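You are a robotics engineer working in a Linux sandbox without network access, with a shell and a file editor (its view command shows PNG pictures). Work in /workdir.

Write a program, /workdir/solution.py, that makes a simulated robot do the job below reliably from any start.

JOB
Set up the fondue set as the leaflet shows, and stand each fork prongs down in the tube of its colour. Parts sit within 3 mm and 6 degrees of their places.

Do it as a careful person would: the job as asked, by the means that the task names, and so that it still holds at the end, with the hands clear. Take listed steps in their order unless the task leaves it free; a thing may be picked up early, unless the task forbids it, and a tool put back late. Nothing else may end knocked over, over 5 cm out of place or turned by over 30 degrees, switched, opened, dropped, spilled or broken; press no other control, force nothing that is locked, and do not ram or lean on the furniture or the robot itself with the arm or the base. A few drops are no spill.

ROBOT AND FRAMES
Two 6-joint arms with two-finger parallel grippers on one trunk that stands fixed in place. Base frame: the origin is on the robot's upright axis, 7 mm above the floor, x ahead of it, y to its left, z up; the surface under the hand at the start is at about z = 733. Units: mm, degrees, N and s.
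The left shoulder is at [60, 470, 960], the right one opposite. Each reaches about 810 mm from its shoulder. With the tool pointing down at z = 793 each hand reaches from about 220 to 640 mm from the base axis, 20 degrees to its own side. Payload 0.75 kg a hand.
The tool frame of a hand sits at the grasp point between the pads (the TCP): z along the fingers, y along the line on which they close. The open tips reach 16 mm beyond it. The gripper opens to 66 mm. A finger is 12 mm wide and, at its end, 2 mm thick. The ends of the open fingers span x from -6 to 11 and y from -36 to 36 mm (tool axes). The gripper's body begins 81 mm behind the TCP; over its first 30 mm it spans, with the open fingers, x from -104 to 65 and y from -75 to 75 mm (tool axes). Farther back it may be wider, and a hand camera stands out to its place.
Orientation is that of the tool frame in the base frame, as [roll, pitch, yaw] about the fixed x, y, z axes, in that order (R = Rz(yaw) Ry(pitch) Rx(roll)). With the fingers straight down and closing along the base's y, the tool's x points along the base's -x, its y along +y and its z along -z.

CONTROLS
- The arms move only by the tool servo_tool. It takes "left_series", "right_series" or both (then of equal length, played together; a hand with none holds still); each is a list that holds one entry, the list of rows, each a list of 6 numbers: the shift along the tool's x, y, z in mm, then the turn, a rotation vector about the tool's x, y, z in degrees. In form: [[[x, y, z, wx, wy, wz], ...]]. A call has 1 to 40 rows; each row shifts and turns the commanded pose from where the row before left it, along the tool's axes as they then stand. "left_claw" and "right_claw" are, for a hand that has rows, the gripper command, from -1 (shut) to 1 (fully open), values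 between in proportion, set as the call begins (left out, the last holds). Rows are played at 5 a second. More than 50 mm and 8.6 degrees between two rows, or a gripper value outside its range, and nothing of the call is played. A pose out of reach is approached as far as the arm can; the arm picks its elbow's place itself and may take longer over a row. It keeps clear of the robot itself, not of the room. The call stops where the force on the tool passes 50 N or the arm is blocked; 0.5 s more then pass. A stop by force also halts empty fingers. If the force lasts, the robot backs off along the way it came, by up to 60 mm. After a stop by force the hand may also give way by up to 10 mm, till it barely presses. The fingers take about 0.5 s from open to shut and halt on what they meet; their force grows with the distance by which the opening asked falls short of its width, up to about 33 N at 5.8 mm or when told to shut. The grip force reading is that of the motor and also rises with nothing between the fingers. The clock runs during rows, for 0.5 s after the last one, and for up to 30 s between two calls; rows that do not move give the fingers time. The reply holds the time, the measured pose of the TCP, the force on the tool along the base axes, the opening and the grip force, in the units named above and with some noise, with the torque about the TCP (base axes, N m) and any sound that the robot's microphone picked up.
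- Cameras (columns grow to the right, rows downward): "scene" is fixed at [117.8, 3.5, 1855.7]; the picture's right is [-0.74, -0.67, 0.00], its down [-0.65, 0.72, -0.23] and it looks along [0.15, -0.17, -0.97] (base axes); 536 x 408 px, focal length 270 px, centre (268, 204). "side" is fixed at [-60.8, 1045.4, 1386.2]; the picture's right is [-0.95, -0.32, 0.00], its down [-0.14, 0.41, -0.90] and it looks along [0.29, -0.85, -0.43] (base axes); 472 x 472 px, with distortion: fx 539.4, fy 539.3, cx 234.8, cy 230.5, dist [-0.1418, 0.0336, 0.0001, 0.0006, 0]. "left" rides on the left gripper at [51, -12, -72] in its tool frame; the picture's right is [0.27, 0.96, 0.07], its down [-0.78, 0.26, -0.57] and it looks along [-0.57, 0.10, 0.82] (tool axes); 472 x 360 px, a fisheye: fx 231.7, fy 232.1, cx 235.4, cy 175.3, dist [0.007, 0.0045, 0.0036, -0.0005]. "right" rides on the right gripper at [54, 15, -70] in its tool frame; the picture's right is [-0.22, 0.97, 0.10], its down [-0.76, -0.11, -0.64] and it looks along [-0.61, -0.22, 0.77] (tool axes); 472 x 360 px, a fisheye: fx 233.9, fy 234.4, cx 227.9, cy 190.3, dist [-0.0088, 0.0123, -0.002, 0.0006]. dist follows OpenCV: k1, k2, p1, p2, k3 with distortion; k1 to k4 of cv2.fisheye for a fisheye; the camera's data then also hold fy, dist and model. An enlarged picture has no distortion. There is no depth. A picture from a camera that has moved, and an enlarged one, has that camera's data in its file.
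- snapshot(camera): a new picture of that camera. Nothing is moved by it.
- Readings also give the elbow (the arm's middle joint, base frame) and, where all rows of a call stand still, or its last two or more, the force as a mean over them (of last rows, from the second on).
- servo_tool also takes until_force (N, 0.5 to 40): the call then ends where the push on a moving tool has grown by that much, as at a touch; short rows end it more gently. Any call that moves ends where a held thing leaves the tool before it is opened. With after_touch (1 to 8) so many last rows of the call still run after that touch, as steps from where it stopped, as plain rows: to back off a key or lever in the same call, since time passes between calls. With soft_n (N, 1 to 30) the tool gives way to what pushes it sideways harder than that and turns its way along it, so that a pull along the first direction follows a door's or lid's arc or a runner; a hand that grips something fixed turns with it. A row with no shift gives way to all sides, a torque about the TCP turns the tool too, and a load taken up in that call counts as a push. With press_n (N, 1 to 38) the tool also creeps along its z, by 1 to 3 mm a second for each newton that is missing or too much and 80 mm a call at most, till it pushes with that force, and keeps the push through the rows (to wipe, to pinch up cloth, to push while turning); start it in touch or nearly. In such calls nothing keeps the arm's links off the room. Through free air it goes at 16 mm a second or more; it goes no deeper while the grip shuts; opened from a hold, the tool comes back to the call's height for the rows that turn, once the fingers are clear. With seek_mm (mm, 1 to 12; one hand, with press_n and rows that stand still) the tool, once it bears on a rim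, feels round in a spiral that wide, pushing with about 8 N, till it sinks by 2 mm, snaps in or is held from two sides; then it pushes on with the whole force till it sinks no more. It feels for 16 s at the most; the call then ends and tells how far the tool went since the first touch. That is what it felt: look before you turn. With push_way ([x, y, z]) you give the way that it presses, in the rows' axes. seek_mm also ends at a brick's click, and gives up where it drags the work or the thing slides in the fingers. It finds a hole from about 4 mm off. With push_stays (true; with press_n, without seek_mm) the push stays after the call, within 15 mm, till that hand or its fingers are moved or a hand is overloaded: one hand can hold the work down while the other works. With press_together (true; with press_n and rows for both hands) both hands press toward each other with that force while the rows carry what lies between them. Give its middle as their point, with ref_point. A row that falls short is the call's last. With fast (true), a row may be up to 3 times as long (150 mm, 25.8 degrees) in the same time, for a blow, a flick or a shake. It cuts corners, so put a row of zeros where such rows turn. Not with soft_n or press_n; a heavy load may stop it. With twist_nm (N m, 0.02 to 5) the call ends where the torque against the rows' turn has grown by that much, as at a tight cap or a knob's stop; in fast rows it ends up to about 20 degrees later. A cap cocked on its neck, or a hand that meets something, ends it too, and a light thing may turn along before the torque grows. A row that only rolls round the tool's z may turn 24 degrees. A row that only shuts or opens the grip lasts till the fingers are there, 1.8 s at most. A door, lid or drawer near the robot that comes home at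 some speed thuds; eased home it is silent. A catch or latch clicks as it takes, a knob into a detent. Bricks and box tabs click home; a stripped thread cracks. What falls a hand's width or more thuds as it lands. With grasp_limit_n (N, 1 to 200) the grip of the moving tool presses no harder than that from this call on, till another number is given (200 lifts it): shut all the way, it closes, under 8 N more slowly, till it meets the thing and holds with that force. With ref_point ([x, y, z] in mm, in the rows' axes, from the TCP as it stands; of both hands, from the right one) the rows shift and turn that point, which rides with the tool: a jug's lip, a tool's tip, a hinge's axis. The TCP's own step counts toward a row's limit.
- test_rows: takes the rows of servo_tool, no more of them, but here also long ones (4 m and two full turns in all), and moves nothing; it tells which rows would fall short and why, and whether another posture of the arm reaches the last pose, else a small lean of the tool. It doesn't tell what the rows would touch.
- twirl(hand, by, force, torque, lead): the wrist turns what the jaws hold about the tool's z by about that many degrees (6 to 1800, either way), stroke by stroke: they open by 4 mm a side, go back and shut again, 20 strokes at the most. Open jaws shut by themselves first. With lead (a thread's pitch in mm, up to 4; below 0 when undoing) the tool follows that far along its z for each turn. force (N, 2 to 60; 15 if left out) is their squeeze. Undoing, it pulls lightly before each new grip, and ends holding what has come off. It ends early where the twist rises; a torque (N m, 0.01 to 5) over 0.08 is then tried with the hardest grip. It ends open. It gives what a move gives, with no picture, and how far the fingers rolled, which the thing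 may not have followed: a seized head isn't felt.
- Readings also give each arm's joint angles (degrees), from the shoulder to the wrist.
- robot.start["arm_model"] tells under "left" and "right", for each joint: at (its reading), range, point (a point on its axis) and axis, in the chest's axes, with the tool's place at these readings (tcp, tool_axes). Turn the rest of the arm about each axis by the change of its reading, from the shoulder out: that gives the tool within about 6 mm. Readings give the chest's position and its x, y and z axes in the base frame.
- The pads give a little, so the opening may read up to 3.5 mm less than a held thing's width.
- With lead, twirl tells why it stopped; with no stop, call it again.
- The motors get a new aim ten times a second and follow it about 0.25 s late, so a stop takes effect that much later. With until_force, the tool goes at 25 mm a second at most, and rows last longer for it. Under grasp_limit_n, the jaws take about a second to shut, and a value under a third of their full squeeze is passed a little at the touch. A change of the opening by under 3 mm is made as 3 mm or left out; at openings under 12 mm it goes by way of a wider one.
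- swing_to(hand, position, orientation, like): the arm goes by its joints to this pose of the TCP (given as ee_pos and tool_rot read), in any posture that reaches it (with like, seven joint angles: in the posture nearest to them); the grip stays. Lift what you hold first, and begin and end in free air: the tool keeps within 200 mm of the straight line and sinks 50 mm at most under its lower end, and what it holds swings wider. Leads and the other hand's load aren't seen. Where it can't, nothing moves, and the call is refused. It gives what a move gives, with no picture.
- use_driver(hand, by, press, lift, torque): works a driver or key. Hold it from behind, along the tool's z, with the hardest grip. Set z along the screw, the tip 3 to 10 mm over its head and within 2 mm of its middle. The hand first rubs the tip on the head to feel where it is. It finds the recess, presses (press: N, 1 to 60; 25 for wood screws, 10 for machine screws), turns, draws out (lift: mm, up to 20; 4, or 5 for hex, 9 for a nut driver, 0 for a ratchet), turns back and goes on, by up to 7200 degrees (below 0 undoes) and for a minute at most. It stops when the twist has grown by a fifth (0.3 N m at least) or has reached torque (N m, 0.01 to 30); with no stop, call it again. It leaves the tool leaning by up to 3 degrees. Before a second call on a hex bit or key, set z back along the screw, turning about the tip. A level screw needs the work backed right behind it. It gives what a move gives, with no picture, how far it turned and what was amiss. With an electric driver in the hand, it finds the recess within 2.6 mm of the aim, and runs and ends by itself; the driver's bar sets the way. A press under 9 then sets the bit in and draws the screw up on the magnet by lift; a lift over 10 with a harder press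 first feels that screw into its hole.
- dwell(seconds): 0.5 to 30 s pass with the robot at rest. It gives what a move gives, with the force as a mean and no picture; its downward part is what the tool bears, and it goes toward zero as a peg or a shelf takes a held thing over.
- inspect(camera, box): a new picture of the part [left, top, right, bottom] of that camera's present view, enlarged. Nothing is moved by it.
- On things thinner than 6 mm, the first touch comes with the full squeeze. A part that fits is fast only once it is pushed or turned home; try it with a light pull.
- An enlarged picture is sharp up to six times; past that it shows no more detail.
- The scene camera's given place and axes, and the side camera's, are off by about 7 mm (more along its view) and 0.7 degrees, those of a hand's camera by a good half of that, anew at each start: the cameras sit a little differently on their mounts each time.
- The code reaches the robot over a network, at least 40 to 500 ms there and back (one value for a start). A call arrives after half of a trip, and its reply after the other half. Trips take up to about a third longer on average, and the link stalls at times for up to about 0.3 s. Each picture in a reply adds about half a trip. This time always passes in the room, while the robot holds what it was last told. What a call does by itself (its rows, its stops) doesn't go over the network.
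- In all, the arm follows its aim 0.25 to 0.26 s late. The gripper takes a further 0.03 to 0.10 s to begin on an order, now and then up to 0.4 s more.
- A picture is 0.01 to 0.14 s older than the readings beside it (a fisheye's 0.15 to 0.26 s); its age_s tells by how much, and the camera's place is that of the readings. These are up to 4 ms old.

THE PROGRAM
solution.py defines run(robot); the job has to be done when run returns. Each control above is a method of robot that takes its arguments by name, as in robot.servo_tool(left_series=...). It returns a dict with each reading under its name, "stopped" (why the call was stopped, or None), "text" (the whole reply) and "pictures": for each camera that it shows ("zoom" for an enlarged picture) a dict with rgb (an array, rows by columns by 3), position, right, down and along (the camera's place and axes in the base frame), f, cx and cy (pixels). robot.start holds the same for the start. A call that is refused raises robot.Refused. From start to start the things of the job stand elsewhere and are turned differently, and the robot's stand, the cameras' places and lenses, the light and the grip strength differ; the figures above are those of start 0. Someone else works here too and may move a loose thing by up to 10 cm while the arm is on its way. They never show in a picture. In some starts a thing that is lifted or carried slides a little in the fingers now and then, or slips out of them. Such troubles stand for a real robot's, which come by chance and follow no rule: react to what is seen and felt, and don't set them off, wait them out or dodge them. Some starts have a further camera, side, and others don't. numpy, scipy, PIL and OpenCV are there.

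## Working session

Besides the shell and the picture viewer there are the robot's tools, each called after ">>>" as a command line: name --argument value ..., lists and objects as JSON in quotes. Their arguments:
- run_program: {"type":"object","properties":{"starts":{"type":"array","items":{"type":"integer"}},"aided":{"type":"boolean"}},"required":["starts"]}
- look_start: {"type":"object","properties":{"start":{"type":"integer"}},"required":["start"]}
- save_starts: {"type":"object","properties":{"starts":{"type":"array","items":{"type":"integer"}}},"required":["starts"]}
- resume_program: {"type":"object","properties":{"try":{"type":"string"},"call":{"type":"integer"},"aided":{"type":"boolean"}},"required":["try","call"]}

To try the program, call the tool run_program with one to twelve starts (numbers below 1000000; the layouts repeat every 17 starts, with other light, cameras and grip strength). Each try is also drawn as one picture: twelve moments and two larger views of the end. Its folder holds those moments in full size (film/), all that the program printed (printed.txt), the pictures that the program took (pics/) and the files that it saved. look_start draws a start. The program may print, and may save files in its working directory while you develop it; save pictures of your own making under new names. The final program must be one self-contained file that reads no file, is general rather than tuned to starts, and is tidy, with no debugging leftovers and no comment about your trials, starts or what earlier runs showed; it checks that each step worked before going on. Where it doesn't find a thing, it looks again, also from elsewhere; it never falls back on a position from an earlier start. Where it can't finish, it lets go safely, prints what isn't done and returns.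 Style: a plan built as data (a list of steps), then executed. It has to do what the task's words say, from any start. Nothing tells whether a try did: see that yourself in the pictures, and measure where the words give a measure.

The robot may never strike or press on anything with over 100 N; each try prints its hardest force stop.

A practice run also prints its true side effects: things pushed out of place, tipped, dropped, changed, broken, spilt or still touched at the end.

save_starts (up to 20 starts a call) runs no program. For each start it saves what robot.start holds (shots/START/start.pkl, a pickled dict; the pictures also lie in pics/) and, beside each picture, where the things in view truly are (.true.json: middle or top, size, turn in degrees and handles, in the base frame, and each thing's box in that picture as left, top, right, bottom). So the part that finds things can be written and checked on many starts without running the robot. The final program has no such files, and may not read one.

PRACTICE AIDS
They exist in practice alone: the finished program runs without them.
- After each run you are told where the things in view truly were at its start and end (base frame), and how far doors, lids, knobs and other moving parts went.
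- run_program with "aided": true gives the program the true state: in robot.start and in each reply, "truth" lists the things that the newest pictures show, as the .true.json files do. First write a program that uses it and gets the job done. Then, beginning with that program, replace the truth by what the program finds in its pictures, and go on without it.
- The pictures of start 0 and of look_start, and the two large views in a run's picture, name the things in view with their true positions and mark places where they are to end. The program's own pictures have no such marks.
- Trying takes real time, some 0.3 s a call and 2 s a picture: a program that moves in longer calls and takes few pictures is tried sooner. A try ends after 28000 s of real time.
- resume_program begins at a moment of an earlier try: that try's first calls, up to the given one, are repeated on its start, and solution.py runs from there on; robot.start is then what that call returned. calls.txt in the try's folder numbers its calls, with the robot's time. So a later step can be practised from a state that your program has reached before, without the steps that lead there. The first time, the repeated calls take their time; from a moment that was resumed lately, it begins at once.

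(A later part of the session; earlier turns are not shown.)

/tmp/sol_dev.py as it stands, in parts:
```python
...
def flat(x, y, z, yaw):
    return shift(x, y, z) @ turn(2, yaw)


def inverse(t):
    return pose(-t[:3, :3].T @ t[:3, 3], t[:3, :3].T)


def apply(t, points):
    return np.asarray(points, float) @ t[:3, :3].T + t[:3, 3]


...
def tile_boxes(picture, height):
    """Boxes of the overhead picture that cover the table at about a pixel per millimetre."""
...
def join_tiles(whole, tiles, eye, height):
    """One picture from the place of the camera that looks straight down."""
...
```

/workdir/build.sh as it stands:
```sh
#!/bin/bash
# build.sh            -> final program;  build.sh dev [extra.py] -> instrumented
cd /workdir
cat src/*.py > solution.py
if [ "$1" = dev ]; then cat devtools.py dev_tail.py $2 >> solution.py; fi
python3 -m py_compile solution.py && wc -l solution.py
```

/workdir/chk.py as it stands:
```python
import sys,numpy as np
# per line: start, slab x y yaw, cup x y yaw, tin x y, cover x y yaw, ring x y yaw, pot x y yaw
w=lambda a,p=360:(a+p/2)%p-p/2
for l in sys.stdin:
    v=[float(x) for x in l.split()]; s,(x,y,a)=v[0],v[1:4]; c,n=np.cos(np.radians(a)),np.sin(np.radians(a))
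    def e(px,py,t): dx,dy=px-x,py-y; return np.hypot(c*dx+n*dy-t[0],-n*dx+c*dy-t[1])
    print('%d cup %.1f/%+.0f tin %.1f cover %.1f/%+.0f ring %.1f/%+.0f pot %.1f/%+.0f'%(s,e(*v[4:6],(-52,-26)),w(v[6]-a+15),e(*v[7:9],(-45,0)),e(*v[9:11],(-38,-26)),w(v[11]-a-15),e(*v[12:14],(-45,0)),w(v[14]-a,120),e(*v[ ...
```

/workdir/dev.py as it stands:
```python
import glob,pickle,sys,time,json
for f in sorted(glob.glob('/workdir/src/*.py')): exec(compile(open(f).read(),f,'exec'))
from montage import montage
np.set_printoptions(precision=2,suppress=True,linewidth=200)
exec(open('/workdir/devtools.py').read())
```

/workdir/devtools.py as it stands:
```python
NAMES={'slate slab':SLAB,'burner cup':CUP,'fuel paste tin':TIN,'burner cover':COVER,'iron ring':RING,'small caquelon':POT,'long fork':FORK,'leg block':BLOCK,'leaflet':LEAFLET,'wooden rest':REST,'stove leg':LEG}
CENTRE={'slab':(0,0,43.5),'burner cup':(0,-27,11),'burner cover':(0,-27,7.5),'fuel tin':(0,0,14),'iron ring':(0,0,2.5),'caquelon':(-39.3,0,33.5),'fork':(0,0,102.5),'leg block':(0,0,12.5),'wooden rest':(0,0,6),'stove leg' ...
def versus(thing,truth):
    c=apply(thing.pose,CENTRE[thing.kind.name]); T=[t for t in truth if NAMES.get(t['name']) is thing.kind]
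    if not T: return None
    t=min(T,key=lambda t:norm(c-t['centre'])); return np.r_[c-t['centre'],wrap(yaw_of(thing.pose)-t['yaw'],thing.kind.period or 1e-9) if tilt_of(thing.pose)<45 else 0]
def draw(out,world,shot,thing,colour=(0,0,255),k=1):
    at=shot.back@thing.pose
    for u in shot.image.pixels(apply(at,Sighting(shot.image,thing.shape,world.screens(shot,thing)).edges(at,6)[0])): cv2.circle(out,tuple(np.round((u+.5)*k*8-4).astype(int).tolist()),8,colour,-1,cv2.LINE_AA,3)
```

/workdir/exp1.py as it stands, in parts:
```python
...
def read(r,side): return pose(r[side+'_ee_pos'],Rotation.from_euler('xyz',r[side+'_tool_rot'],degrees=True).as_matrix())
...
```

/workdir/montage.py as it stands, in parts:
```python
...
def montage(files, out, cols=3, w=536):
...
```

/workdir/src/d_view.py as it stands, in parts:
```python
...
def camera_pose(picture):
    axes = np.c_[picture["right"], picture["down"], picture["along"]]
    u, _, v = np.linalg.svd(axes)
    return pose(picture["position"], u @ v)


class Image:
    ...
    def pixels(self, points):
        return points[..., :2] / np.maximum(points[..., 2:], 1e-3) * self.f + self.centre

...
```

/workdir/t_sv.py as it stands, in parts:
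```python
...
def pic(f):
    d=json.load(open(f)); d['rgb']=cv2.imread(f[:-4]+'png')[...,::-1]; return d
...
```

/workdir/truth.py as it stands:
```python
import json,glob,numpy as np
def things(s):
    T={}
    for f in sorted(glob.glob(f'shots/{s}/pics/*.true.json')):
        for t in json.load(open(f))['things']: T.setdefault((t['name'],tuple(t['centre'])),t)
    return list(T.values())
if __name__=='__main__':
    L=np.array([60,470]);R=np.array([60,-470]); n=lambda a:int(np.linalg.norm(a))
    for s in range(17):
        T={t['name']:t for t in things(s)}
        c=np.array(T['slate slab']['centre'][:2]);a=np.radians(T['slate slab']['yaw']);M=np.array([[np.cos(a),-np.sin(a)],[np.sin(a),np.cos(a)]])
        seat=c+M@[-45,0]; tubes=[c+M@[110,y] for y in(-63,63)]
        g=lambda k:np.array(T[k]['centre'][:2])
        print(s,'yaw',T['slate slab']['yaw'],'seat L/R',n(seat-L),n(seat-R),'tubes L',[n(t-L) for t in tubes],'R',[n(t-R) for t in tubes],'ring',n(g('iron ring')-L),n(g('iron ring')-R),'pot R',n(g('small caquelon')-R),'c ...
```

>>> run_program --starts '[174,175,176,177,178,179,180,181,182,183]'

```text
start 174: the program ran to its end; ended at 1705 s after 1009 calls; force stops 0; side effects: none; picture: runs/073_start174/film.png
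truly, at the start (base frame, mm): slate slab middle [515.0, -206.0, 775.0], turned -113.0 degrees; burner cup middle [333.0, -193.0, 742.0], turned 149.0 degrees; fuel paste tin middle [317.0, -329.0, 745.0], turned 64.0 degrees; burner cover middle [349.0, -19.0, 739.0], turned -15.0 degrees; stove leg middle [300.0, -448.0, 781.0], turned -49.0 degrees; stove leg middle [292.0, -489.0, 781.0], turned -78.0 degrees; stove leg middle [285.0, -531.0, 781.0], turned -134.0 degrees; iron ring middle [561.0, 109.0, 746.0], turned 67.0 degrees; small caquelon middle [488.0, -586.0, 765.0], turned 29.0 degrees; long fork middle [483.0, 188.0, 737.0], turned -111.0 degrees; long fork middle [442.0, 163.0, 737.0], turned -110.0 degrees; long fork middle [382.0, 157.0, 737.0], turned -104.0 degrees; long fork middle [331.0, 144.0, 737.0], turned -100.0 degrees; leg block middle [292.0, -489.0, 744.0], turned -100.0 degrees; wooden rest middle [562.0, 105.0, 737.0], turned -124.0 degrees; leaflet middle [805.0, -291.0, 864.0], turned -102.0 degrees
truly, at the end (base frame, mm): slate slab middle [515.0, -206.0, 775.0], turned -113.0 degrees; burner cup middle [510.0, -149.0, 759.0], turned -127.0 degrees; fuel paste tin middle [531.0, -165.0, 766.0], turned -4.0 degrees; burner cover middle [505.0, -161.0, 778.0], turned -98.0 degrees; stove leg middle [479.0, -205.0, 793.0], turned 16.0 degrees; stove leg middle [524.0, -99.0, 793.0], turned 154.0 degrees; stove leg middle [593.0, -190.0, 793.0], turned 162.0 degrees; iron ring middle [532.0, -165.0, 831.0], turned 8.0 degrees; small caquelon middle [547.0, -128.0, 867.0], turned -112.0 degrees; long fork middle [535.0, -336.0, 851.0], turned -96.0 degrees; long fork middle [406.0, -281.0, 851.0], turned 143.0 degrees;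 long fork middle [495.0, -318.0, 851.0], turned -96.0 degrees; long fork middle [455.0, -301.0, 851.0], turned -96.0 degrees; leg block middle [292.0, -489.0, 744.0], turned -100.0 degrees
The fondue set is set up.

start 175: the program ran to its end; ended at 1783 s after 1134 calls; force stops 0; side effects: none; picture: runs/073_start175/film.png
truly, at the start (base frame, mm): slate slab middle [527.0, -100.0, 776.0], turned -85.0 degrees; burner cup middle [293.0, -116.0, 744.0], turned 173.0 degrees; fuel paste tin middle [357.0, -267.0, 747.0], turned -21.0 degrees; burner cover middle [324.0, 44.0, 740.0], turned 166.0 degrees; stove leg middle [356.0, -345.0, 782.0], turned -82.0 degrees; stove leg middle [327.0, -375.0, 782.0], turned -135.0 degrees; stove leg middle [298.0, -406.0, 782.0], turned -68.0 degrees; iron ring middle [562.0, 226.0, 747.0], turned -21.0 degrees; small caquelon middle [534.0, -416.0, 766.0], turned 102.0 degrees; long fork middle [428.0, 275.0, 739.0], turned -84.0 degrees; long fork middle [323.0, 244.0, 739.0], turned -100.0 degrees; long fork middle [369.0, 289.0, 739.0], turned -96.0 degrees; long fork middle [263.0, 251.0, 739.0], turned -107.0 degrees; wooden rest middle [559.0, 224.0, 739.0], turned -62.0 degrees; leg block middle [327.0, -375.0, 745.0], turned -133.0 degrees
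truly, at the end (base frame, mm): slate slab middle [527.0, -100.0, 776.0], turned -85.0 degrees; burner cup middle [497.0, -50.0, 761.0], turned -100.0 degrees; fuel paste tin middle [524.0, -55.0, 768.0], turned 29.0 degrees; burner cover middle [498.0, -63.0, 779.0], turned -70.0 degrees; stove leg middle [495.0, -115.0, 794.0], turned -74.0 degrees; stove leg middle [485.0, -1.0, 794.0], turned -177.0 degrees; stove leg middle [589.0, -50.0, 794.0], turned -151.0 degrees; iron ring middle [523.0, -55.0, 832.0], turned -85.0 degrees; small caquelon middle [519.0, -15.0, 868.0], turned -85.0 degrees; long fork middle [607.0, -206.0, 852.0], turned -97.0 degrees; long fork middle [473.0, -214.0, 852.0], turned 140.0 degrees; long fork middle [558.0, -216.0, 852.0], turned -83.0 degrees; long fork middle [517.0, -210.0, 852.0], turned 139.0 degrees
Trouble: the red fork isn't where it was.
The fondue set is set up.

start 176: the program ran to its end; ended at 1718 s after 1088 calls; force stops 0; side effects: none; picture: runs/073_start176/film.png
truly, at the start (base frame, mm): slate slab middle [547.0, -30.0, 781.0], turned -83.0 degrees; burner cup middle [344.0, -82.0, 749.0], turned 34.0 degrees; fuel paste tin middle [441.0, -241.0, 752.0], turned -77.0 degrees; burner cover middle [313.0, 98.0, 745.0], turned 12.0 degrees; stove leg middle [455.0, -372.0, 787.0], turned -111.0 degrees; stove leg middle [464.0, -413.0, 787.0], turned 32.0 degrees; stove leg middle [473.0, -454.0, 787.0], turned -16.0 degrees; iron ring middle [604.0, 241.0, 752.0], turned 108.0 degrees; small caquelon middle [628.0, -323.0, 771.0], turned -5.0 degrees; long fork middle [381.0, 231.0, 744.0], turned -90.0 degrees; long fork middle [338.0, 303.0, 744.0], turned 94.0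 degrees; long fork middle [305.0, 322.0, 744.0], turned 93.0 degrees; long fork middle [438.0, 260.0, 744.0], turned -90.0 degrees; leg block middle [464.0, -413.0, 750.0], turned -78.0 degrees
truly, at the end (base frame, mm): slate slab middle [547.0, -30.0, 781.0], turned -83.0 degrees; burner cup middle [514.0, 20.0, 766.0], turned -100.0 degrees; fuel paste tin middle [540.0, 14.0, 773.0], turned -11.0 degrees; burner cover middle [515.0, 5.0, 784.0], turned -68.0 degrees; stove leg middle [607.0, 23.0, 799.0], turned 32.0 degrees; stove leg middle [501.0, 68.0, 799.0], turned 131.0 degrees; stove leg middle [516.0, -46.0, 799.0], turned 101.0 degrees; iron ring middle [541.0, 15.0, 837.0], turned 37.0 degrees; small caquelon middle [536.0, 54.0, 873.0], turned -83.0 degrees; long fork middle [622.0, -130.0, 857.0], turned 173.0 degrees; long fork middle [500.0, -150.0, 857.0], turned -67.0 degrees; long fork middle [585.0, -134.0, 857.0], turned 157.0 degrees; long fork middle [544.0, -143.0, 857.0], turned -81.0 degrees
The fondue set is set up.

start 177: the program ran to its end; ended at 2131 s after 1150 calls; force stops 0; side effects: none; picture: runs/073_start177/film.png
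truly, at the start (base frame, mm): slate slab middle [634.0, -161.0, 782.0], turned -107.0 degrees; burner cup middle [452.0, -151.0, 750.0], turned -100.0 degrees; fuel paste tin middle [441.0, -282.0, 753.0], turned -127.0 degrees; burner cover middle [443.0, -8.0, 746.0], turned 160.0 degrees; stove leg middle [404.0, -379.0, 788.0], turned -172.0 degrees; stove leg middle [421.0, -418.0, 788.0], turned -131.0 degrees; stove leg middle [438.0, -456.0, 788.0], turned -89.0 degrees; iron ring middle [656.0, 147.0, 753.0], turned 92.0 degrees; small caquelon middle [594.0, -505.0, 772.0], turned 93.0 degrees; long fork middle [456.0, 189.0, 745.0], turned -103.0 degrees; long fork middle [500.0, 160.0, 745.0], turned -94.0 degrees; long fork middle [534.0, 99.0, 745.0], turned -92.0 degrees; long fork middle [412.0, 184.0, 745.0], turned -91.0 degrees; leg block middle [421.0, -418.0, 751.0], turned -67.0 degrees
truly, at the end (base frame, mm): slate slab middle [634.0, -161.0, 782.0], turned -107.0 degrees; burner cup middle [623.0, -104.0, 767.0], turned -121.0 degrees; fuel paste tin middle [647.0, -118.0, 774.0], turned -74.0 degrees; burner cover middle [619.0, -118.0, 785.0], turned -93.0 degrees; stove leg middle [710.0, -137.0, 800.0], turned -77.0 degrees; stove leg middle [632.0, -54.0, 800.0], turned -53.0 degrees; stove leg middle [598.0, -163.0, 800.0], turned -12.0 degrees; iron ring middle [647.0, -118.0, 838.0], turned 12.0 degrees; small caquelon middle [659.0, -80.0, 874.0], turned -107.0 degrees; long fork middle [668.0, -290.0, 858.0], turned -120.0 degrees; long fork middle [533.0, -245.0, 858.0], turned 133.0 degrees; long fork middle [627.0, -276.0, 858.0], turned -106.0 degrees; long fork middle [584.0, -260.0, 858.0], turned 131.0 degrees
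The fondue set is set up.

start 178: the program ran to its end; ended at 1720 s after 1086 calls; force stops 0; side effects: none; picture: runs/073_start178/film.png
truly, at the start (base frame, mm): slate slab middle [553.0, -72.0, 778.0], turned -84.0 degrees; burner cup middle [324.0, -60.0, 746.0], turned -71.0 degrees; fuel paste tin middle [343.0, -275.0, 749.0], turned 35.0 degrees; burner cover middle [381.0, 43.0, 742.0], turned 24.0 degrees; stove leg middle [350.0, -390.0, 784.0], turned -95.0 degrees; stove leg middle [340.0, -431.0, 784.0], turned 130.0 degrees; stove leg middle [329.0, -471.0, 784.0], turned -102.0 degrees; iron ring middle [564.0, 224.0, 749.0], turned 83.0 degrees; small caquelon middle [600.0, -397.0, 768.0], turned -7.0 degrees; long fork middle [276.0, 312.0, 741.0], turned 97.0 degrees; long fork middle [322.0, 255.0, 741.0], turned 93.0 degrees; long fork middle [380.0, 244.0, 741.0], turned 86.0 degrees; long fork middle [433.0, 269.0, 741.0], turned 76.0 degrees; leg block middle [340.0, -431.0, 747.0], turned -105.0 degrees; wooden rest middle [566.0, 219.0, 741.0], turned -112.0 degrees
truly, at the end (base frame, mm): slate slab middle [554.0, -71.0, 778.0], turned -84.0 degrees; burner cup middle [523.0, -22.0, 763.0], turned -99.0 degrees; fuel paste tin middle [551.0, -27.0, 770.0], turned -124.0 degrees; burner cover middle [525.0, -36.0, 781.0], turned -69.0 degrees; stove leg middle [523.0, -87.0, 796.0], turned 2.0 degrees; stove leg middle [510.0, 26.0, 796.0], turned 3.0 degrees; stove leg middle [615.0, -20.0, 796.0], turned 158.0 degrees; iron ring middle [550.0, -27.0, 834.0], turned 156.0 degrees; small caquelon middle [546.0, 12.0, 870.0], turned -84.0 degrees; long fork middle [636.0, -178.0, 854.0], turned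 -111.0 degrees; long fork middle [503.0, -186.0, 854.0], turned 142.0 degrees; long fork middle [592.0, -182.0, 854.0], turned -102.0 degrees; long fork middle [539.0, -186.0, 854.0], turned -83.0 degrees; leg block middle [339.0, -431.0, 747.0], turned -104.0 degrees
Trouble: the burner cup isn't where it was.
The fondue set is set up.

start 179: the program ran to its end; ended at 1691 s after 1047 calls; force stops 0; side effects: none; picture: runs/073_start179/film.png
truly, at the start (base frame, mm): slate slab middle [534.0, -162.0, 774.0], turned -38.0 degrees; burner cup middle [326.0, -186.0, 742.0], turned 163.0 degrees; fuel paste tin middle [277.0, -350.0, 745.0], turned -77.0 degrees; burner cover middle [322.0, -28.0, 738.0], turned -7.0 degrees; stove leg middle [299.0, -434.0, 780.0], turned 160.0 degrees; stove leg middle [289.0, -475.0, 780.0], turned -79.0 degrees; stove leg middle [280.0, -516.0, 780.0], turned 171.0 degrees; iron ring middle [575.0, 72.0, 745.0], turned 78.0 degrees; small caquelon middle [549.0, -533.0, 764.0], turned 73.0 degrees; long fork middle [338.0, 198.0, 737.0], turned -82.0 degrees; long fork middle [424.0, 104.0, 737.0], turned 88.0 degrees; long fork middle [376.0, 202.0, 737.0], turned 100.0 degrees; long fork middle [273.0, 189.0, 737.0], turned -90.0 degrees; wooden rest middle [572.0, 72.0, 737.0], turned -95.0 degrees; leg block middle [289.0, -475.0, 743.0], turned -103.0 degrees
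truly, at the end (base frame, mm): slate slab middle [534.0, -162.0, 774.0], turned -38.0 degrees; burner cup middle [476.0, -151.0, 759.0], turned -53.0 degrees; fuel paste tin middle [498.0, -134.0, 766.0], turned 65.0 degrees; burner cover middle [488.0, -159.0, 777.0], turned -22.0 degrees; stove leg middle [433.0, -125.0, 792.0], turned -89.0 degrees; stove leg middle [523.0, -195.0, 792.0], turned -104.0 degrees; stove leg middle [539.0, -82.0, 792.0], turned -46.0 degrees; iron ring middle [498.0, -133.0, 830.0], turned -38.0 degrees; small caquelon middle [468.0, -109.0, 866.0], turned -39.0 degrees; long fork middle [667.0, -180.0, 850.0], turned -111.0 degrees; long fork middle [586.0, -282.0, 850.0], turned -82.0 degrees; long fork middle [638.0, -214.0, 850.0], turned -112.0 degrees; long fork middle [608.0, -245.0, 850.0], turned -98.0 degrees; leg block middle [289.0, -474.0, 743.0], turned -104.0 degrees
The fondue set is set up.

start 180: the program ran to its end; ended at 2118 s after 1083 calls; force stops 0; side effects: none; picture: runs/073_start180/film.png
truly, at the start (base frame, mm): slate slab middle [589.0, -117.0, 780.0], turned -91.0 degrees; burner cup middle [346.0, -156.0, 747.0], turned 173.0 degrees; fuel paste tin middle [451.0, -310.0, 750.0], turned -51.0 degrees; burner cover middle [358.0, -29.0, 744.0], turned 57.0 degrees; stove leg middle [467.0, -402.0, 786.0], turned -102.0 degrees; stove leg middle [468.0, -444.0, 786.0], turned 35.0 degrees; stove leg middle [469.0, -486.0, 786.0], turned 162.0 degrees; iron ring middle [623.0, 125.0, 751.0], turned 100.0 degrees; small caquelon middle [716.0, -427.0, 770.0], turned 2.0 degrees; long fork middle [424.0, 169.0, 742.0], turned -101.0 degrees; long fork middle [396.0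, 185.0, 742.0], turned -95.0 degrees; long fork middle [282.0, 171.0, 742.0], turned -87.0 degrees; long fork middle [333.0, 225.0, 742.0], turned -73.0 degrees; wooden rest middle [625.0, 131.0, 742.0], turned -104.0 degrees
truly, at the end (base frame, mm): slate slab middle [588.0, -117.0, 780.0], turned -91.0 degrees; burner cup middle [563.0, -65.0, 764.0], turned -106.0 degrees; fuel paste tin middle [589.0, -72.0, 771.0], turned -7.0 degrees; burner cover middle [563.0, -79.0, 783.0], turned -75.0 degrees; stove leg middle [655.0, -73.0, 798.0], turned -14.0 degrees; stove leg middle [556.0, -15.0, 798.0], turned 122.0 degrees; stove leg middle [555.0, -129.0, 798.0], turned 146.0 degrees; iron ring middle [588.0, -73.0, 836.0], turned 29.0 degrees; small caquelon middle [589.0, -33.0, 872.0], turned -90.0 degrees; long fork middle [652.0, -231.0, 856.0], turned 164.0 degrees; long fork middle [522.0, -225.0, 856.0], turned 149.0 degrees; long fork middle [604.0, -227.0, 856.0], turned 146.0 degrees; long fork middle [569.0, -229.0, 856.0], turned -89.0 degrees
The fondue set is set up.

start 181: the program ran to its end; ended at 2455 s after 1514 calls; force stops 1, the hardest at 50 N; side effects: none; picture: runs/073_start181/film.png
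truly, at the start (base frame, mm): slate slab middle [603.0, -80.0, 782.0], turned -89.0 degrees; burner cup middle [427.0, -173.0, 749.0], turned 102.0 degrees; fuel paste tin middle [283.0, -184.0, 752.0], turned -94.0 degrees; burner cover middle [373.0, -43.0, 746.0], turned -12.0 degrees; stove leg middle [371.0, -355.0, 788.0], turned -54.0 degrees; stove leg middle [389.0, -393.0, 788.0], turned 44.0 degrees; stove leg middle [408.0, -430.0, 788.0], turned 103.0 degrees; iron ring middle [548.0, 250.0, 753.0], turned -65.0 degrees; small caquelon middle [583.0, -382.0, 772.0], turned 50.0 degrees; long fork middle [366.0, 249.0, 744.0], turned -98.0 degrees; long fork middle [268.0, 284.0, 744.0], turned 96.0 degrees; long fork middle [309.0, 263.0, 744.0], turned -81.0 degrees; long fork middle [422.0, 274.0, 744.0], turned 93.0 degrees; leg block middle [389.0, -393.0, 751.0], turned -64.0 degrees; wooden rest middle [551.0, 252.0, 744.0], turned -85.0 degrees
truly, at the end (base frame, mm): slate slab middle [603.0, -80.0, 782.0], turned -89.0 degrees; burner cup middle [577.0, -28.0, 766.0], turned -105.0 degrees; fuel paste tin middle [603.0, -36.0, 773.0], turned 117.0 degrees; burner cover middle [576.0, -43.0, 785.0], turned -74.0 degrees; stove leg middle [569.0, 22.0, 800.0], turned 71.0 degrees; stove leg middle [570.0, -93.0, 800.0], turned 153.0 degrees; stove leg middle [668.0, -35.0, 800.0], turned -119.0 degrees; iron ring middle [602.0, -36.0, 838.0], turned -90.0 degrees; small caquelon middle [603.0, 4.0, 874.0], turned -90.0 degrees; long fork middle [669.0, -192.0, 858.0], turned 166.0 degrees; long fork middle [539.0, -192.0, 858.0], turned -73.0 degrees; long fork middle [630.0, -193.0, 858.0], turned -103.0 degrees; long fork middle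 [587.0, -193.0, 858.0], turned -89.0 degrees
Trouble: the right arm was stopped (stopped in row 3 (right hand): the force on the tool passed its limit at 50 N (the readings are from after the stop); the commanded pose is now the measured one).
Trouble: the stove leg can't be put down the way it is held.
The fondue set is set up.

start 182: the program ran to its end; ended at 1679 s after 1102 calls; force stops 0; side effects: none; picture: runs/073_start182/film.png
truly, at the start (base frame, mm): slate slab middle [593.0, -117.0, 782.0], turned -89.0 degrees; burner cup middle [368.0, -137.0, 749.0], turned 144.0 degrees; fuel paste tin middle [352.0, -282.0, 752.0], turned 106.0 degrees; burner cover middle [357.0, 0.0, 746.0], turned -82.0 degrees; stove leg middle [389.0, -476.0, 788.0], turned -102.0 degrees; stove leg middle [363.0, -509.0, 788.0], turned -85.0 degrees; stove leg middle [336.0, -542.0, 788.0], turned -9.0 degrees; iron ring middle [547.0, 158.0, 753.0], turned 125.0 degrees; small caquelon middle [565.0, -406.0, 772.0], turned -179.0 degrees; long fork middle [360.0, 208.0, 744.0], turned -94.0 degrees; long fork middle [407.0, 202.0, 744.0], turned -89.0 degrees; long fork middle [325.0, 198.0, 744.0], turned -89.0 degrees; long fork middle [445.0, 208.0, 744.0], turned -93.0 degrees; wooden rest middle [547.0, 160.0, 744.0], turned -78.0 degrees
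truly, at the end (base frame, mm): slate slab middle [592.0, -118.0, 782.0], turned -88.0 degrees; burner cup middle [564.0, -66.0, 766.0], turned -105.0 degrees; fuel paste tin middle [590.0, -73.0, 773.0], turned -117.0 degrees; burner cover middle [564.0, -82.0, 785.0], turned -73.0 degrees; stove leg middle [559.0, -131.0, 800.0], turned -133.0 degrees; stove leg middle [555.0, -16.0, 800.0], turned -135.0 degrees; stove leg middle [656.0, -71.0, 800.0], turned -73.0 degrees; iron ring middle [590.0, -73.0, 838.0], turned 31.0 degrees; small caquelon middle [589.0, -34.0, 874.0], turned -88.0 degrees; long fork middle [665.0, -223.0, 858.0], turned -118.0 degrees; long fork middle [536.0, -231.0, 857.0], turned -89.0 degrees; long fork middle [622.0, -230.0, 858.0], turned -103.0 degrees; long fork middle [578.0, -230.0, 858.0], turned -88.0 degrees; leg block middle [363.0, -509.0, 751.0], turned -128.0 degrees
Trouble: the caquelon isn't where it was.
The fondue set is set up.

start 183: the program ran to its end; ended at 1752 s after 1070 calls; force stops 0; side effects: none; picture: runs/073_start183/film.png
truly, at the start (base frame, mm): slate slab middle [582.0, -120.0, 777.0], turned -106.0 degrees; burner cup middle [412.0, -115.0, 745.0], turned 169.0 degrees; fuel paste tin middle [368.0, -243.0, 748.0], turned -42.0 degrees; burner cover middle [393.0, 47.0, 741.0], turned -18.0 degrees; stove leg middle [395.0, -330.0, 783.0], turned 54.0 degrees; stove leg middle [396.0, -372.0, 783.0], turned -57.0 degrees; stove leg middle [397.0, -414.0, 783.0], turned -91.0 degrees; iron ring middle [646.0, 162.0, 748.0], turned -82.0 degrees; small caquelon middle [557.0, -469.0, 767.0], turned 16.0 degrees; long fork middle [406.0, 301.0, 740.0], turned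 -105.0 degrees; long fork middle [529.0, 265.0, 740.0], turned 86.0 degrees; long fork middle [473.0, 239.0, 740.0], turned 77.0 degrees; long fork middle [362.0, 266.0, 740.0], turned -94.0 degrees; leg block middle [396.0, -372.0, 746.0], turned -89.0 degrees
truly, at the end (base frame, mm): slate slab middle [583.0, -119.0, 777.0], turned -106.0 degrees; burner cup middle [573.0, -63.0, 762.0], turned -121.0 degrees; fuel paste tin middle [596.0, -77.0, 769.0], turned 18.0 degrees; burner cover middle [569.0, -76.0, 780.0], turned -92.0 degrees; stove leg middle [659.0, -95.0, 795.0], turned 172.0 degrees; stove leg middle [580.0, -12.0, 795.0], turned 45.0 degrees; stove leg middle [547.0, -122.0, 795.0], turned -121.0 degrees; iron ring middle [596.0, -76.0, 833.0], turned -107.0 degrees; small caquelon middle [606.0, -39.0, 869.0], turned -106.0 degrees; long fork middle [613.0, -245.0, 853.0], turned -93.0 degrees; long fork middle [485.0, -203.0, 853.0], turned 129.0 degrees; long fork middle [577.0, -234.0, 853.0], turned -106.0 degrees; long fork middle [532.0, -226.0, 853.0], turned -90.0 degrees
Trouble: the iron ring can't be put down the way it is held.
The fondue set is set up.
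```

```bash
cd /workdir && python3 chk.py <<'E'
174 515 -206 -113 510 -149 -127 531 -165 505 -161 -98 532 -165 8 547 -128 -112
175 527 -100 -85 497 -50 -100 524 -55 498 -63 -70 523 -55 -85 519 -15 -85
176 547 -30 -83 514 20 -100 540 14 515 5 -68 541 15 37 536 54 -83
177 634 -161 -107 623 -104 -121 647 -118 619 -118 -93 647 -118 12 659 -80 -107
178 554 -71 -84 523 -22 -99 551 -27 525 -36 -69 550 -27 156 546 12 -84
179 534 -162 -38 476 -151 -53 498 -134 488 -159 -22 498 -133 -38 468 -109 -39
180 588 -117 -91 563 -65 -106 589 -72 563 -79 -75 588 -73 29 589 -33 -90
181 603 -80 -89 577 -28 -105 603 -36 576 -43 -74 602 -36 -90 603 4 -90
182 592 -118 -88 564 -66 -105 590 -73 564 -82 -73 590 -73 31 589 -34 -88
183 583 -119 -106 573 -63 -121 596 -77 569 -76 -92 596 -76 -107 606 -39 -106
E
grep -n -i "stopped\|thud" runs/073_start*/calls.txt | cut -c1-250 | head -20; sed -n '1,3p;500,503p' runs/073_start181/calls.txt | cut -c1-300; cat sv.py
```

```text
174 cup 1.7/+1 tin 1.6 cover 0.9/+0 ring 0.7/+1 pot 1.0/+1
175 cup 0.6/+0 tin 0.9 cover 1.4/+0 ring 0.2/+0 pot 1.2/+0
176 cup 1.8/-2 tin 1.7 cover 1.6/+0 ring 0.6/+0 pot 0.8/+0
177 cup 1.4/+1 tin 0.2 cover 1.6/-1 ring 0.2/-1 pot 0.5/+0
178 cup 0.3/+0 tin 1.9 cover 0.8/+0 ring 1.0/+0 pot 1.2/+0
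179 cup 1.1/+0 tin 0.6 cover 0.1/+1 ring 1.4/+0 pot 1.2/-1
180 cup 0.5/+0 tin 0.2 cover 0.6/+1 ring 1.3/+0 pot 0.6/+1
181 cup 1.0/-1 tin 1.3 cover 0.6/+0 ring 1.0/-1 pot 1.5/-1
182 cup 1.0/-2 tin 0.4 cover 1.3/+0 ring 0.4/-1 pot 0.3/+0
183 cup 1.3/+0 tin 1.4 cover 0.9/-1 ring 0.6/-1 pot 1.1/+0
1 2.5 s swing_to
2 5.3 s swing_to
3 5.5 s snapshot
500 756.2 s servo_tool
501 758.0 s servo_tool
502 759.0 s servo_tool
503 761.0 s servo_tool
import sys
argv=sys.argv; __name__='x'
exec(open('t_sv.py').read())
ims=[]
for a in argv[1:]:
    run,s,call=a.split(':'); d=f'runs/{run}_start{s}'; snaps=[int(l.split()[0]) for l in open(d+'/calls.txt') if 'snapshot' in l]
    fs=sorted(glob.glob(d+'/pics/*.json'),key=lambda f:int(os.path.basename(f).split('_')[0])); sc=[i for i,f in enumerate(fs) if 'scene' in f][1:]
    i=sc[max(k for k,c in enumerate(snaps) if c<=int(call))]; whole=pic(fs[i]); m=len(tile_boxes(whole,733)); cam=camera_pose(whole)
    im=join_tiles(whole,[pic(f) for f in fs[i+1:i+1+m]],cam,733); t=next(t for t in truth.things(int(s)%17) if t['name']=='slate slab')
    c=apply(flat(*t['centre'],t['yaw']),(-50,-25,-5)); p=im.pixels(apply(inverse(cam@im.turned),c[None]))[0].astype(int); r=int(os.environ.get('RR',130))
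    o=np.ascontiguousarray((255*(im.rgb[p[1]-r:p[1]+r,p[0]-r:p[0]+r,::-1]/255.)**.8).astype('u1')); cv2.putText(o,a[4:],(3,14),0,.45,(0,255,255),1); ims.append(o)
montage(ims,'m.png',4,320)
```

View /workdir/runs/073_start181/film.png

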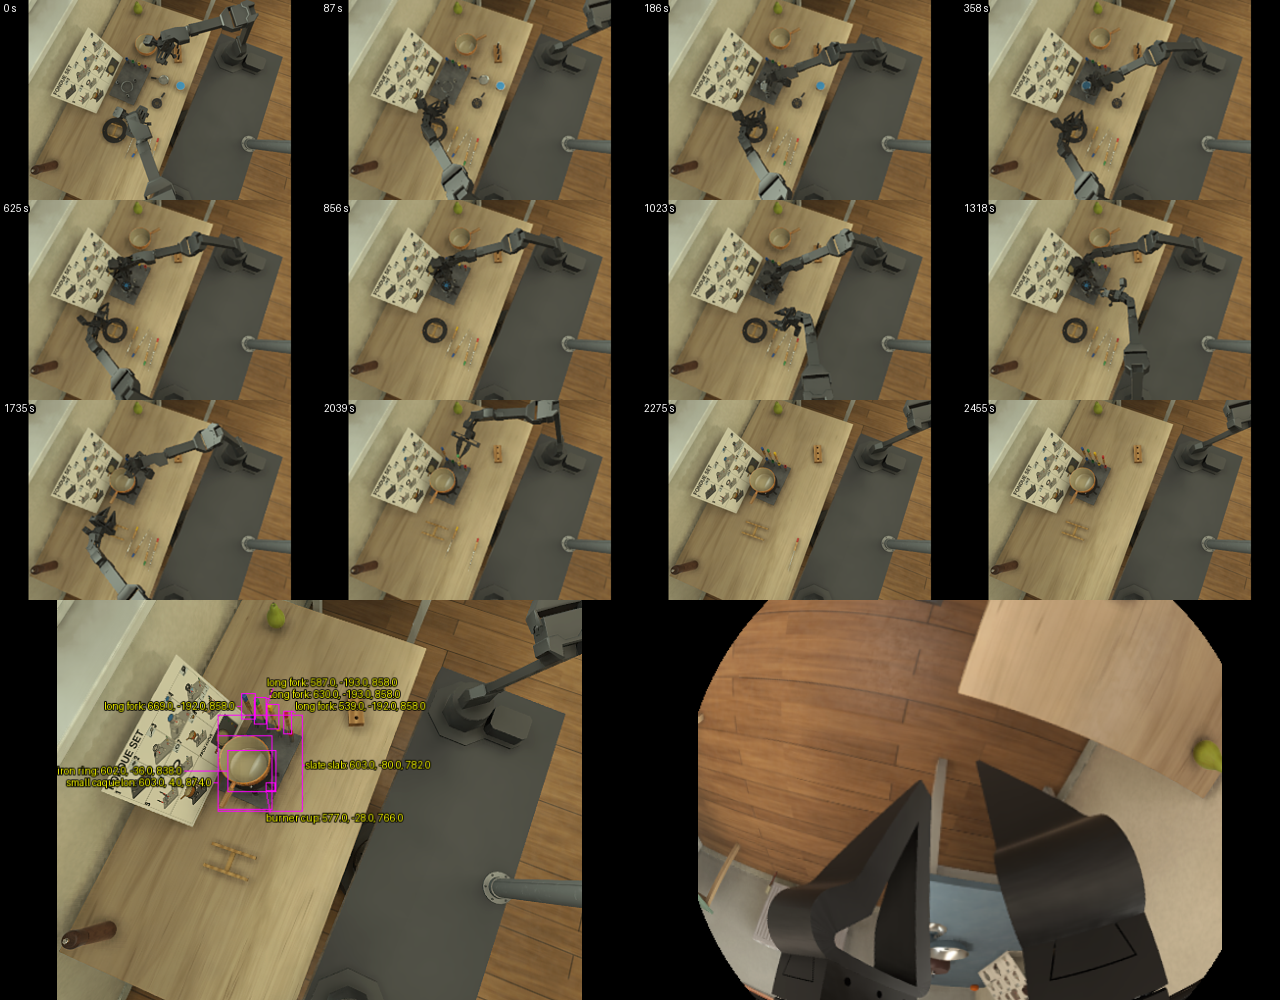

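```bash
cd /workdir && cat > fk.py <<'E'
import sys
argv=sys.argv; __name__='x'
exec(open('t_sv.py').read())
ims=[]
for d in sorted(glob.glob(f'runs/{argv[1]}_start*')):
    s=d.split('start')[1]
    fs=sorted(glob.glob(d+'/pics/*.json'),key=lambda f:int(os.path.basename(f).split('_')[0])); i=[i for i,f in enumerate(fs) if 'scene' in f][-1]
    whole=pic(fs[i]); m=len(tile_boxes(whole,733)); cam=camera_pose(whole)
    im=join_tiles(whole,[pic(f) for f in fs[i+1:i+1+m]],cam,733); t=next(t for t in truth.things(int(s)%17) if t['name']=='slate slab')
    c=apply(flat(*t['centre'],t['yaw']),(112,0,100)); p=im.pixels(apply(inverse(cam@im.turned),c[None]))[0].astype(int); r=125
    o=cv2.resize(np.ascontiguousarray((255*(im.rgb[p[1]-r:p[1]+r,p[0]-r:p[0]+r,::-1]/255.)**.8).astype('u1')),(330,330)); cv2.putText(o,s,(3,14),0,.5,(0,255,255),1); ims.append(o)
montage(ims,'m.png',5,330)
E
python3 fk.py 073; grep -n "snapshot\|swing" runs/073_start181/calls.txt | cut -d: -f2 | tr '\n' ';'; ls runs/073_start181/pics | grep scene.json | sort -n | cut -d_ -f1 | tr '\n' ' '
```

```text
1 2.5 s swing_to;2 5.3 s swing_to;3 5.5 s snapshot;56 114.7 s snapshot;180 276.6 s swing_to;182 285.5 s snapshot;240 383.6 s snapshot;318 506.3 s snapshot;510 768.5 s swing_to;525 809.7 s snapshot;626 969.0 s snapshot;738 1140.3 s snapshot;805 1251.5 s snapshot;872 1365.7 s snapshot;908 1416.4 s swing_to;981 1559.1 s snapshot;1095 1756.5 s snapshot;1198 1932.8 s snapshot;1301 2108.3 s snapshot;1398 2275.5 s snapshot;1502 2451.3 s snapshot;000 004 071 211 274 357 572 676 791 859 927 1038 1154 1258 1362 1460 1565 
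```

View /workdir/m.png

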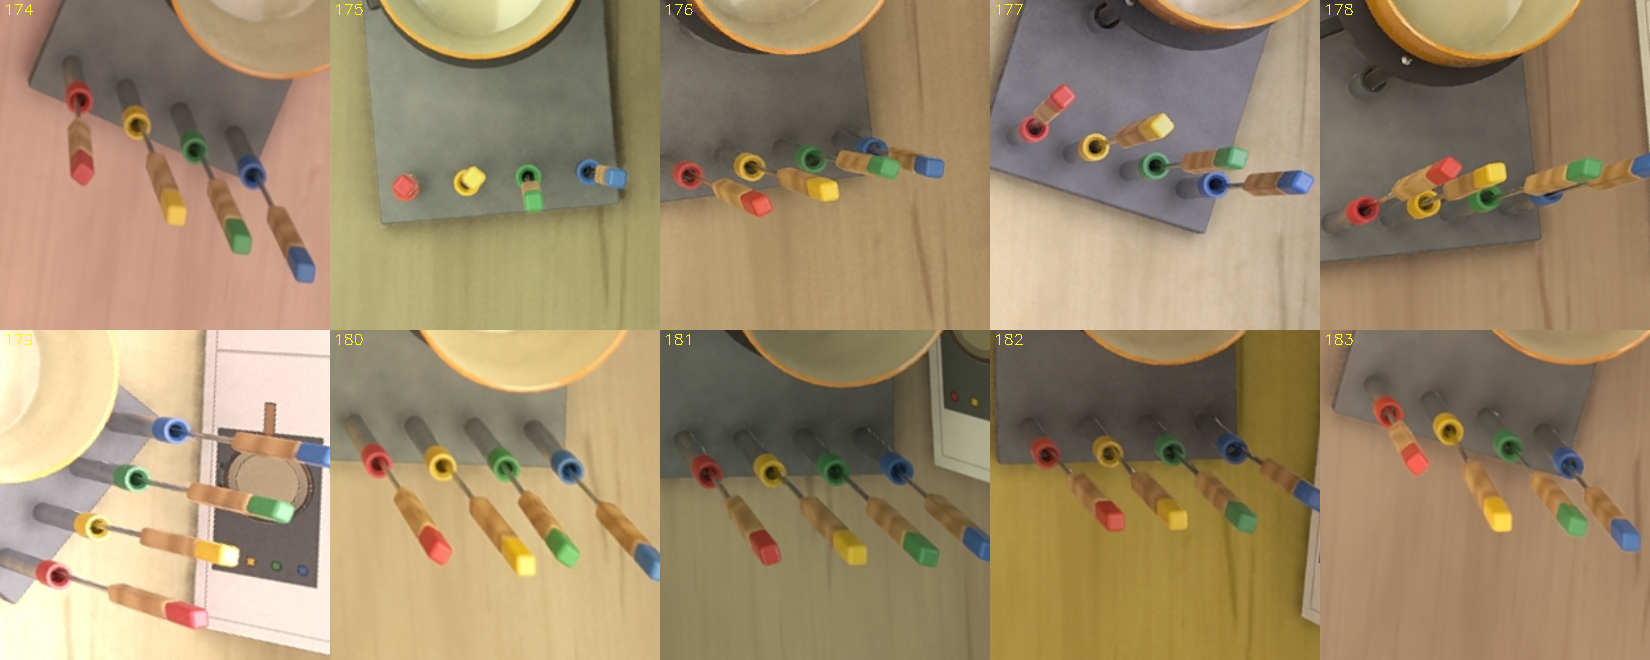

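```bash
cd /workdir && ls runs/073_start181/pics | grep json | sort -n | awk -F_ '$1>365 && $1<680' | sed 's/.json//' | tr '\n' ' ' | sed 's/_zoom/z/g; s/_right/r/g; s/_left/l/g' ; echo; cat rawpic.py; cat montage.py
```

```text
366z 367z 368z 369z 372z 376z 384z 388z 389z 390z 395z 396z 408z 409z 421z 422z 435z 436z 447z 448z 463z 464z 477z 478z 488z 489z 501z 502z 521z 522z 540z 541z 553z 554z 562z 570z 572_scene 573z 574z 575z 576z 577z 578z 579z 580z 581z 582z 583z 584z 587z 591z 598z 603z 604z 605z 606z 614z 615z 632z 633z 649z 650z 651z 665z 674z 676_scene 677z 678z 679z 
import cv2,glob,numpy as np,json,functools
@functools.lru_cache(None)
def thumbs(d):
    out={}
    for f in glob.glob(d+'/pics/*_zoom.png'):
        i=cv2.imread(f)
        out[f]=cv2.resize((255*(i/255.)**.7).astype('f4'),(16,16),interpolation=cv2.INTER_AREA)
    return out
def raw(d,n):
    o=cv2.resize(cv2.imread(d+'/o%03d.jpg'%n).astype('f4'),(16,16),interpolation=cv2.INTER_AREA); T=thumbs(d)
    f=min(T,key=lambda f:np.abs(T[f]-o).mean()); p=json.load(open(f[:-4]+'.json')); p['rgb']=cv2.imread(f)[...,::-1].copy(); p['file']=f
    return p
import sys, cv2, numpy as np
def montage(files, out, cols=3, w=536):
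    ims=[]
    for f in files:
        im=cv2.imread(f) if isinstance(f,str) else f
        s=w/im.shape[1]
        im=cv2.resize(im,None,fx=s,fy=s,interpolation=cv2.INTER_CUBIC if s>1 else cv2.INTER_AREA)
        if isinstance(f,str): cv2.putText(im,'/'.join(f.split('/')[-3:]).replace('/pics','')[-34:],(3,14),0,0.45,(0,255,255),1)
        ims.append(im)
    h=max(i.shape[0] for i in ims)
    rows=(len(ims)+cols-1)//cols
    M=np.zeros((rows*h,cols*w,3),np.uint8)
    for k,i in enumerate(ims):
        r,c=divmod(k,cols); M[r*h:r*h+i.shape[0],c*w:c*w+i.shape[1]]=i[:,:w]
    cv2.imwrite(out,M)
if __name__=='__main__':
    montage(sys.argv[4:], sys.argv[1], int(sys.argv[2]), int(sys.argv[3]))
```

```bash
cd /workdir && python3 - <<'E'
from montage import montage
import cv2,numpy as np
ims=[]
for n in (384,395,396,408,409,447,448,521,522,553,554,562,570,614,615,632,633,649,650,651,665):
    i=cv2.imread(f'runs/073_start181/pics/{n}_zoom.png'); i=np.ascontiguousarray((255*(i/255.)**.6).astype('u1')); cv2.putText(i,str(n),(5,30),0,1,(0,255,255),2); ims.append(i)
montage(ims,'m.png',7,260)
E
```

```text
(no output)
```

View /workdir/m.png

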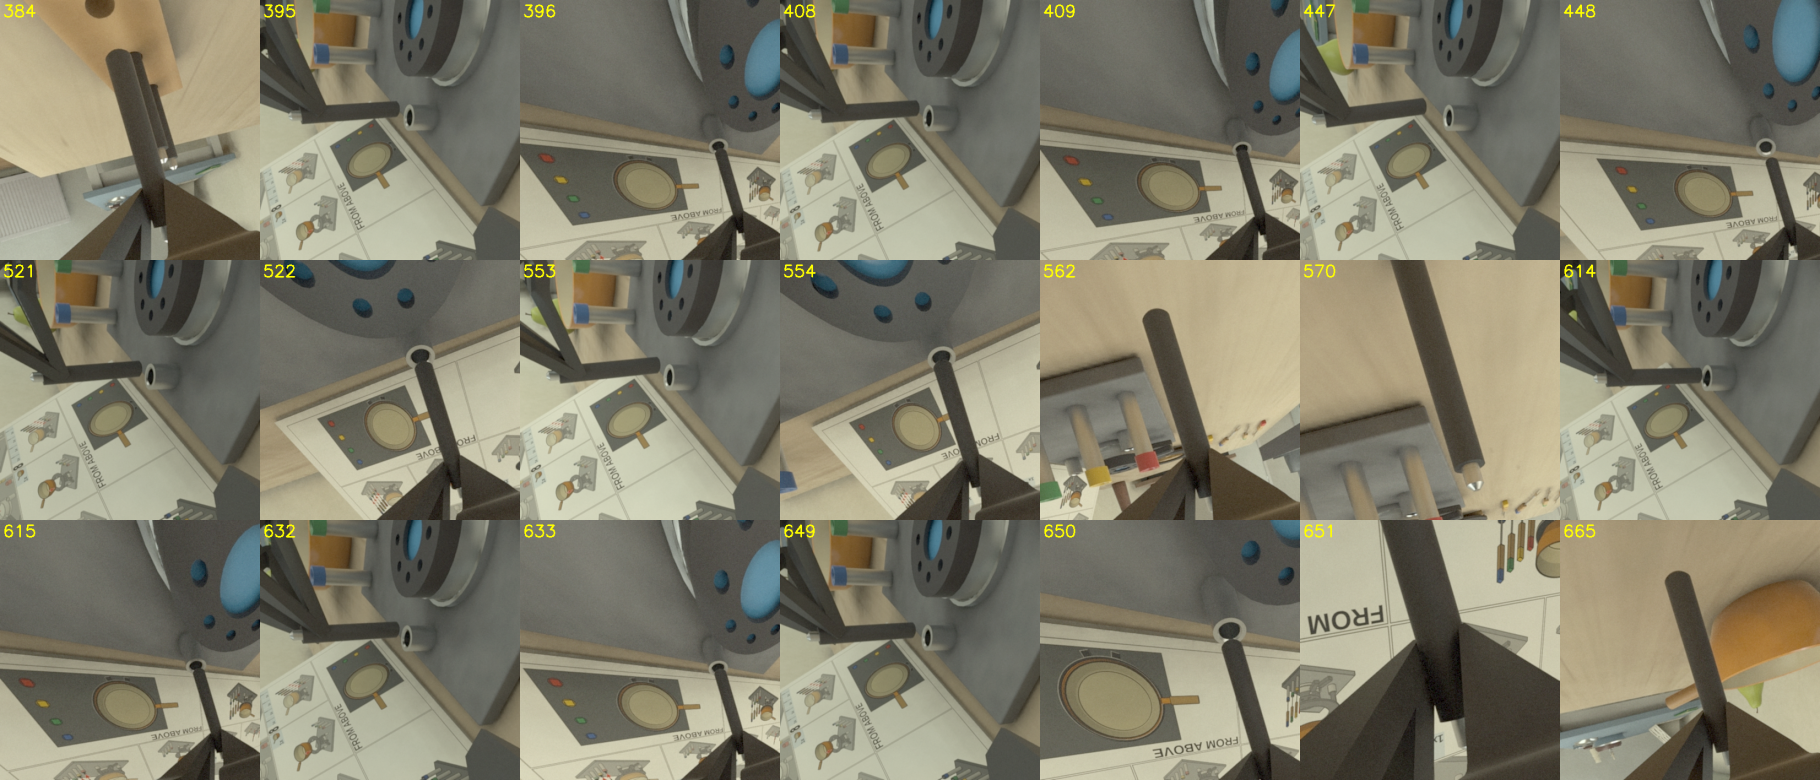

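```bash
cd /workdir && cp -r src src_bak20 && ./build.sh dev && cat lg.sh show.sh fin.sh
```

```text
2781 solution.py
#!/bin/bash
# short view of the logs of a run
for d in runs/$1_start*; do echo "== ${d##*start}: $(grep END $d/log.txt | tr -s ' ') $(grep -E 'TROUBLE|SOUND|Error|NOT FOUND' $d/log.txt | sed -E 's/^ *[0-9]+ //; s/TROUBLE (the )?//; s/ arm was stopped \(stopped in row/ stop/; s/\((left|right) hand\): (the)?//; s/\(the readings.*//; s/held thing left the tool.*/slip/; s/force on the tool.*/force/; s/ +/ /g' | cut -c1-60 | head -${2:-12} | tr '\n' ';')"; echo "   $(grep -o -E '[a-z]+\*? [0-9./]+ MOVED [0-9. ]+' $d/log.txt | awk '$4>3||/\*/{printf "%s %s/%s; ",$1,$4,$5}' | cut -c1-120) $(grep DONE $d/log.txt | sed -E 's/.*DONE (burner |fuel |stove |iron )?(...).*error ([0-9.]+).*/\2 \3/' | awk '$2>0.45{printf "%s %s ",$1,$2}') offers+$(grep -c -E 'hover (8.5|20.5|12.5|25.5|11.5|9.5|72.5)' $d/log.txt | awk '{print $1-12}')"; done
#!/bin/bash
# show.sh RUN START FROM TO [exclude-regex] [width]
awk -v a=$3 -v b=$4 '{n=substr($2,2)+0; if(n>=a&&n<=b)print}' runs/$1_start$2/log.txt | grep -v -E "${5:-creep|hover}" | sed -E 's/^ *[0-9]+ //; s/ +/ /g; s/\[ /[/g; s/ \]/]/g; s/belief-true/b-t/; s/score //' | cut -c1-${6:-130}
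#!/bin/bash
# true end poses against targets (aided runs)
python3 - $1 <<'P'
import sys,glob,re,numpy as np
T={'cup':((-52,-26,-16),-15),'tin':((-45,0,-9),None),'cover':((-38,-26,3),15),'ring':((-45,0,56),None),'caquelon':((-84.3,0,92),0)}
for f in sorted(glob.glob('runs/%s_start*/log.txt'%sys.argv[1]),key=lambda f:int(re.search(r'start(\d+)',f)[1])):
    out=[];n=0
    for l in open(f):
        if 'FINAL' not in l: continue
        n+=1; m=re.search(r'(\w+) tries (\d) error (\S+) true \[(.*?)\] yaw (\S+)',l)
        if m and m[1] in T:
            p,y=T[m[1]]; t=np.array(m[4].split(),float); yaw=float(m[5])
            if y is not None:
                r={'cup':(0,-27),'cover':(0,-27),'caquelon':(-39.3,0)}[m[1]]; c,s=np.cos(np.radians(yaw)),np.sin(np.radians(yaw)); d=np.hypot(t[0]-(c*r[0]-s*r[1])+45,t[1]-(s*r[0]+c*r[1]))
                out.append('%s %.1f/%.1f/%+.0f(%s)'%(m[1][:3],d,np.hypot(*(t-p)[:2]),yaw-y,m[3][1:]))
            else: out.append('%s %.1f'%(m[1][:3],np.hypot(*(t-p)[:2])))
    print(re.search(r'start(\d+)',f)[1],n,' '.join(out))
P
```

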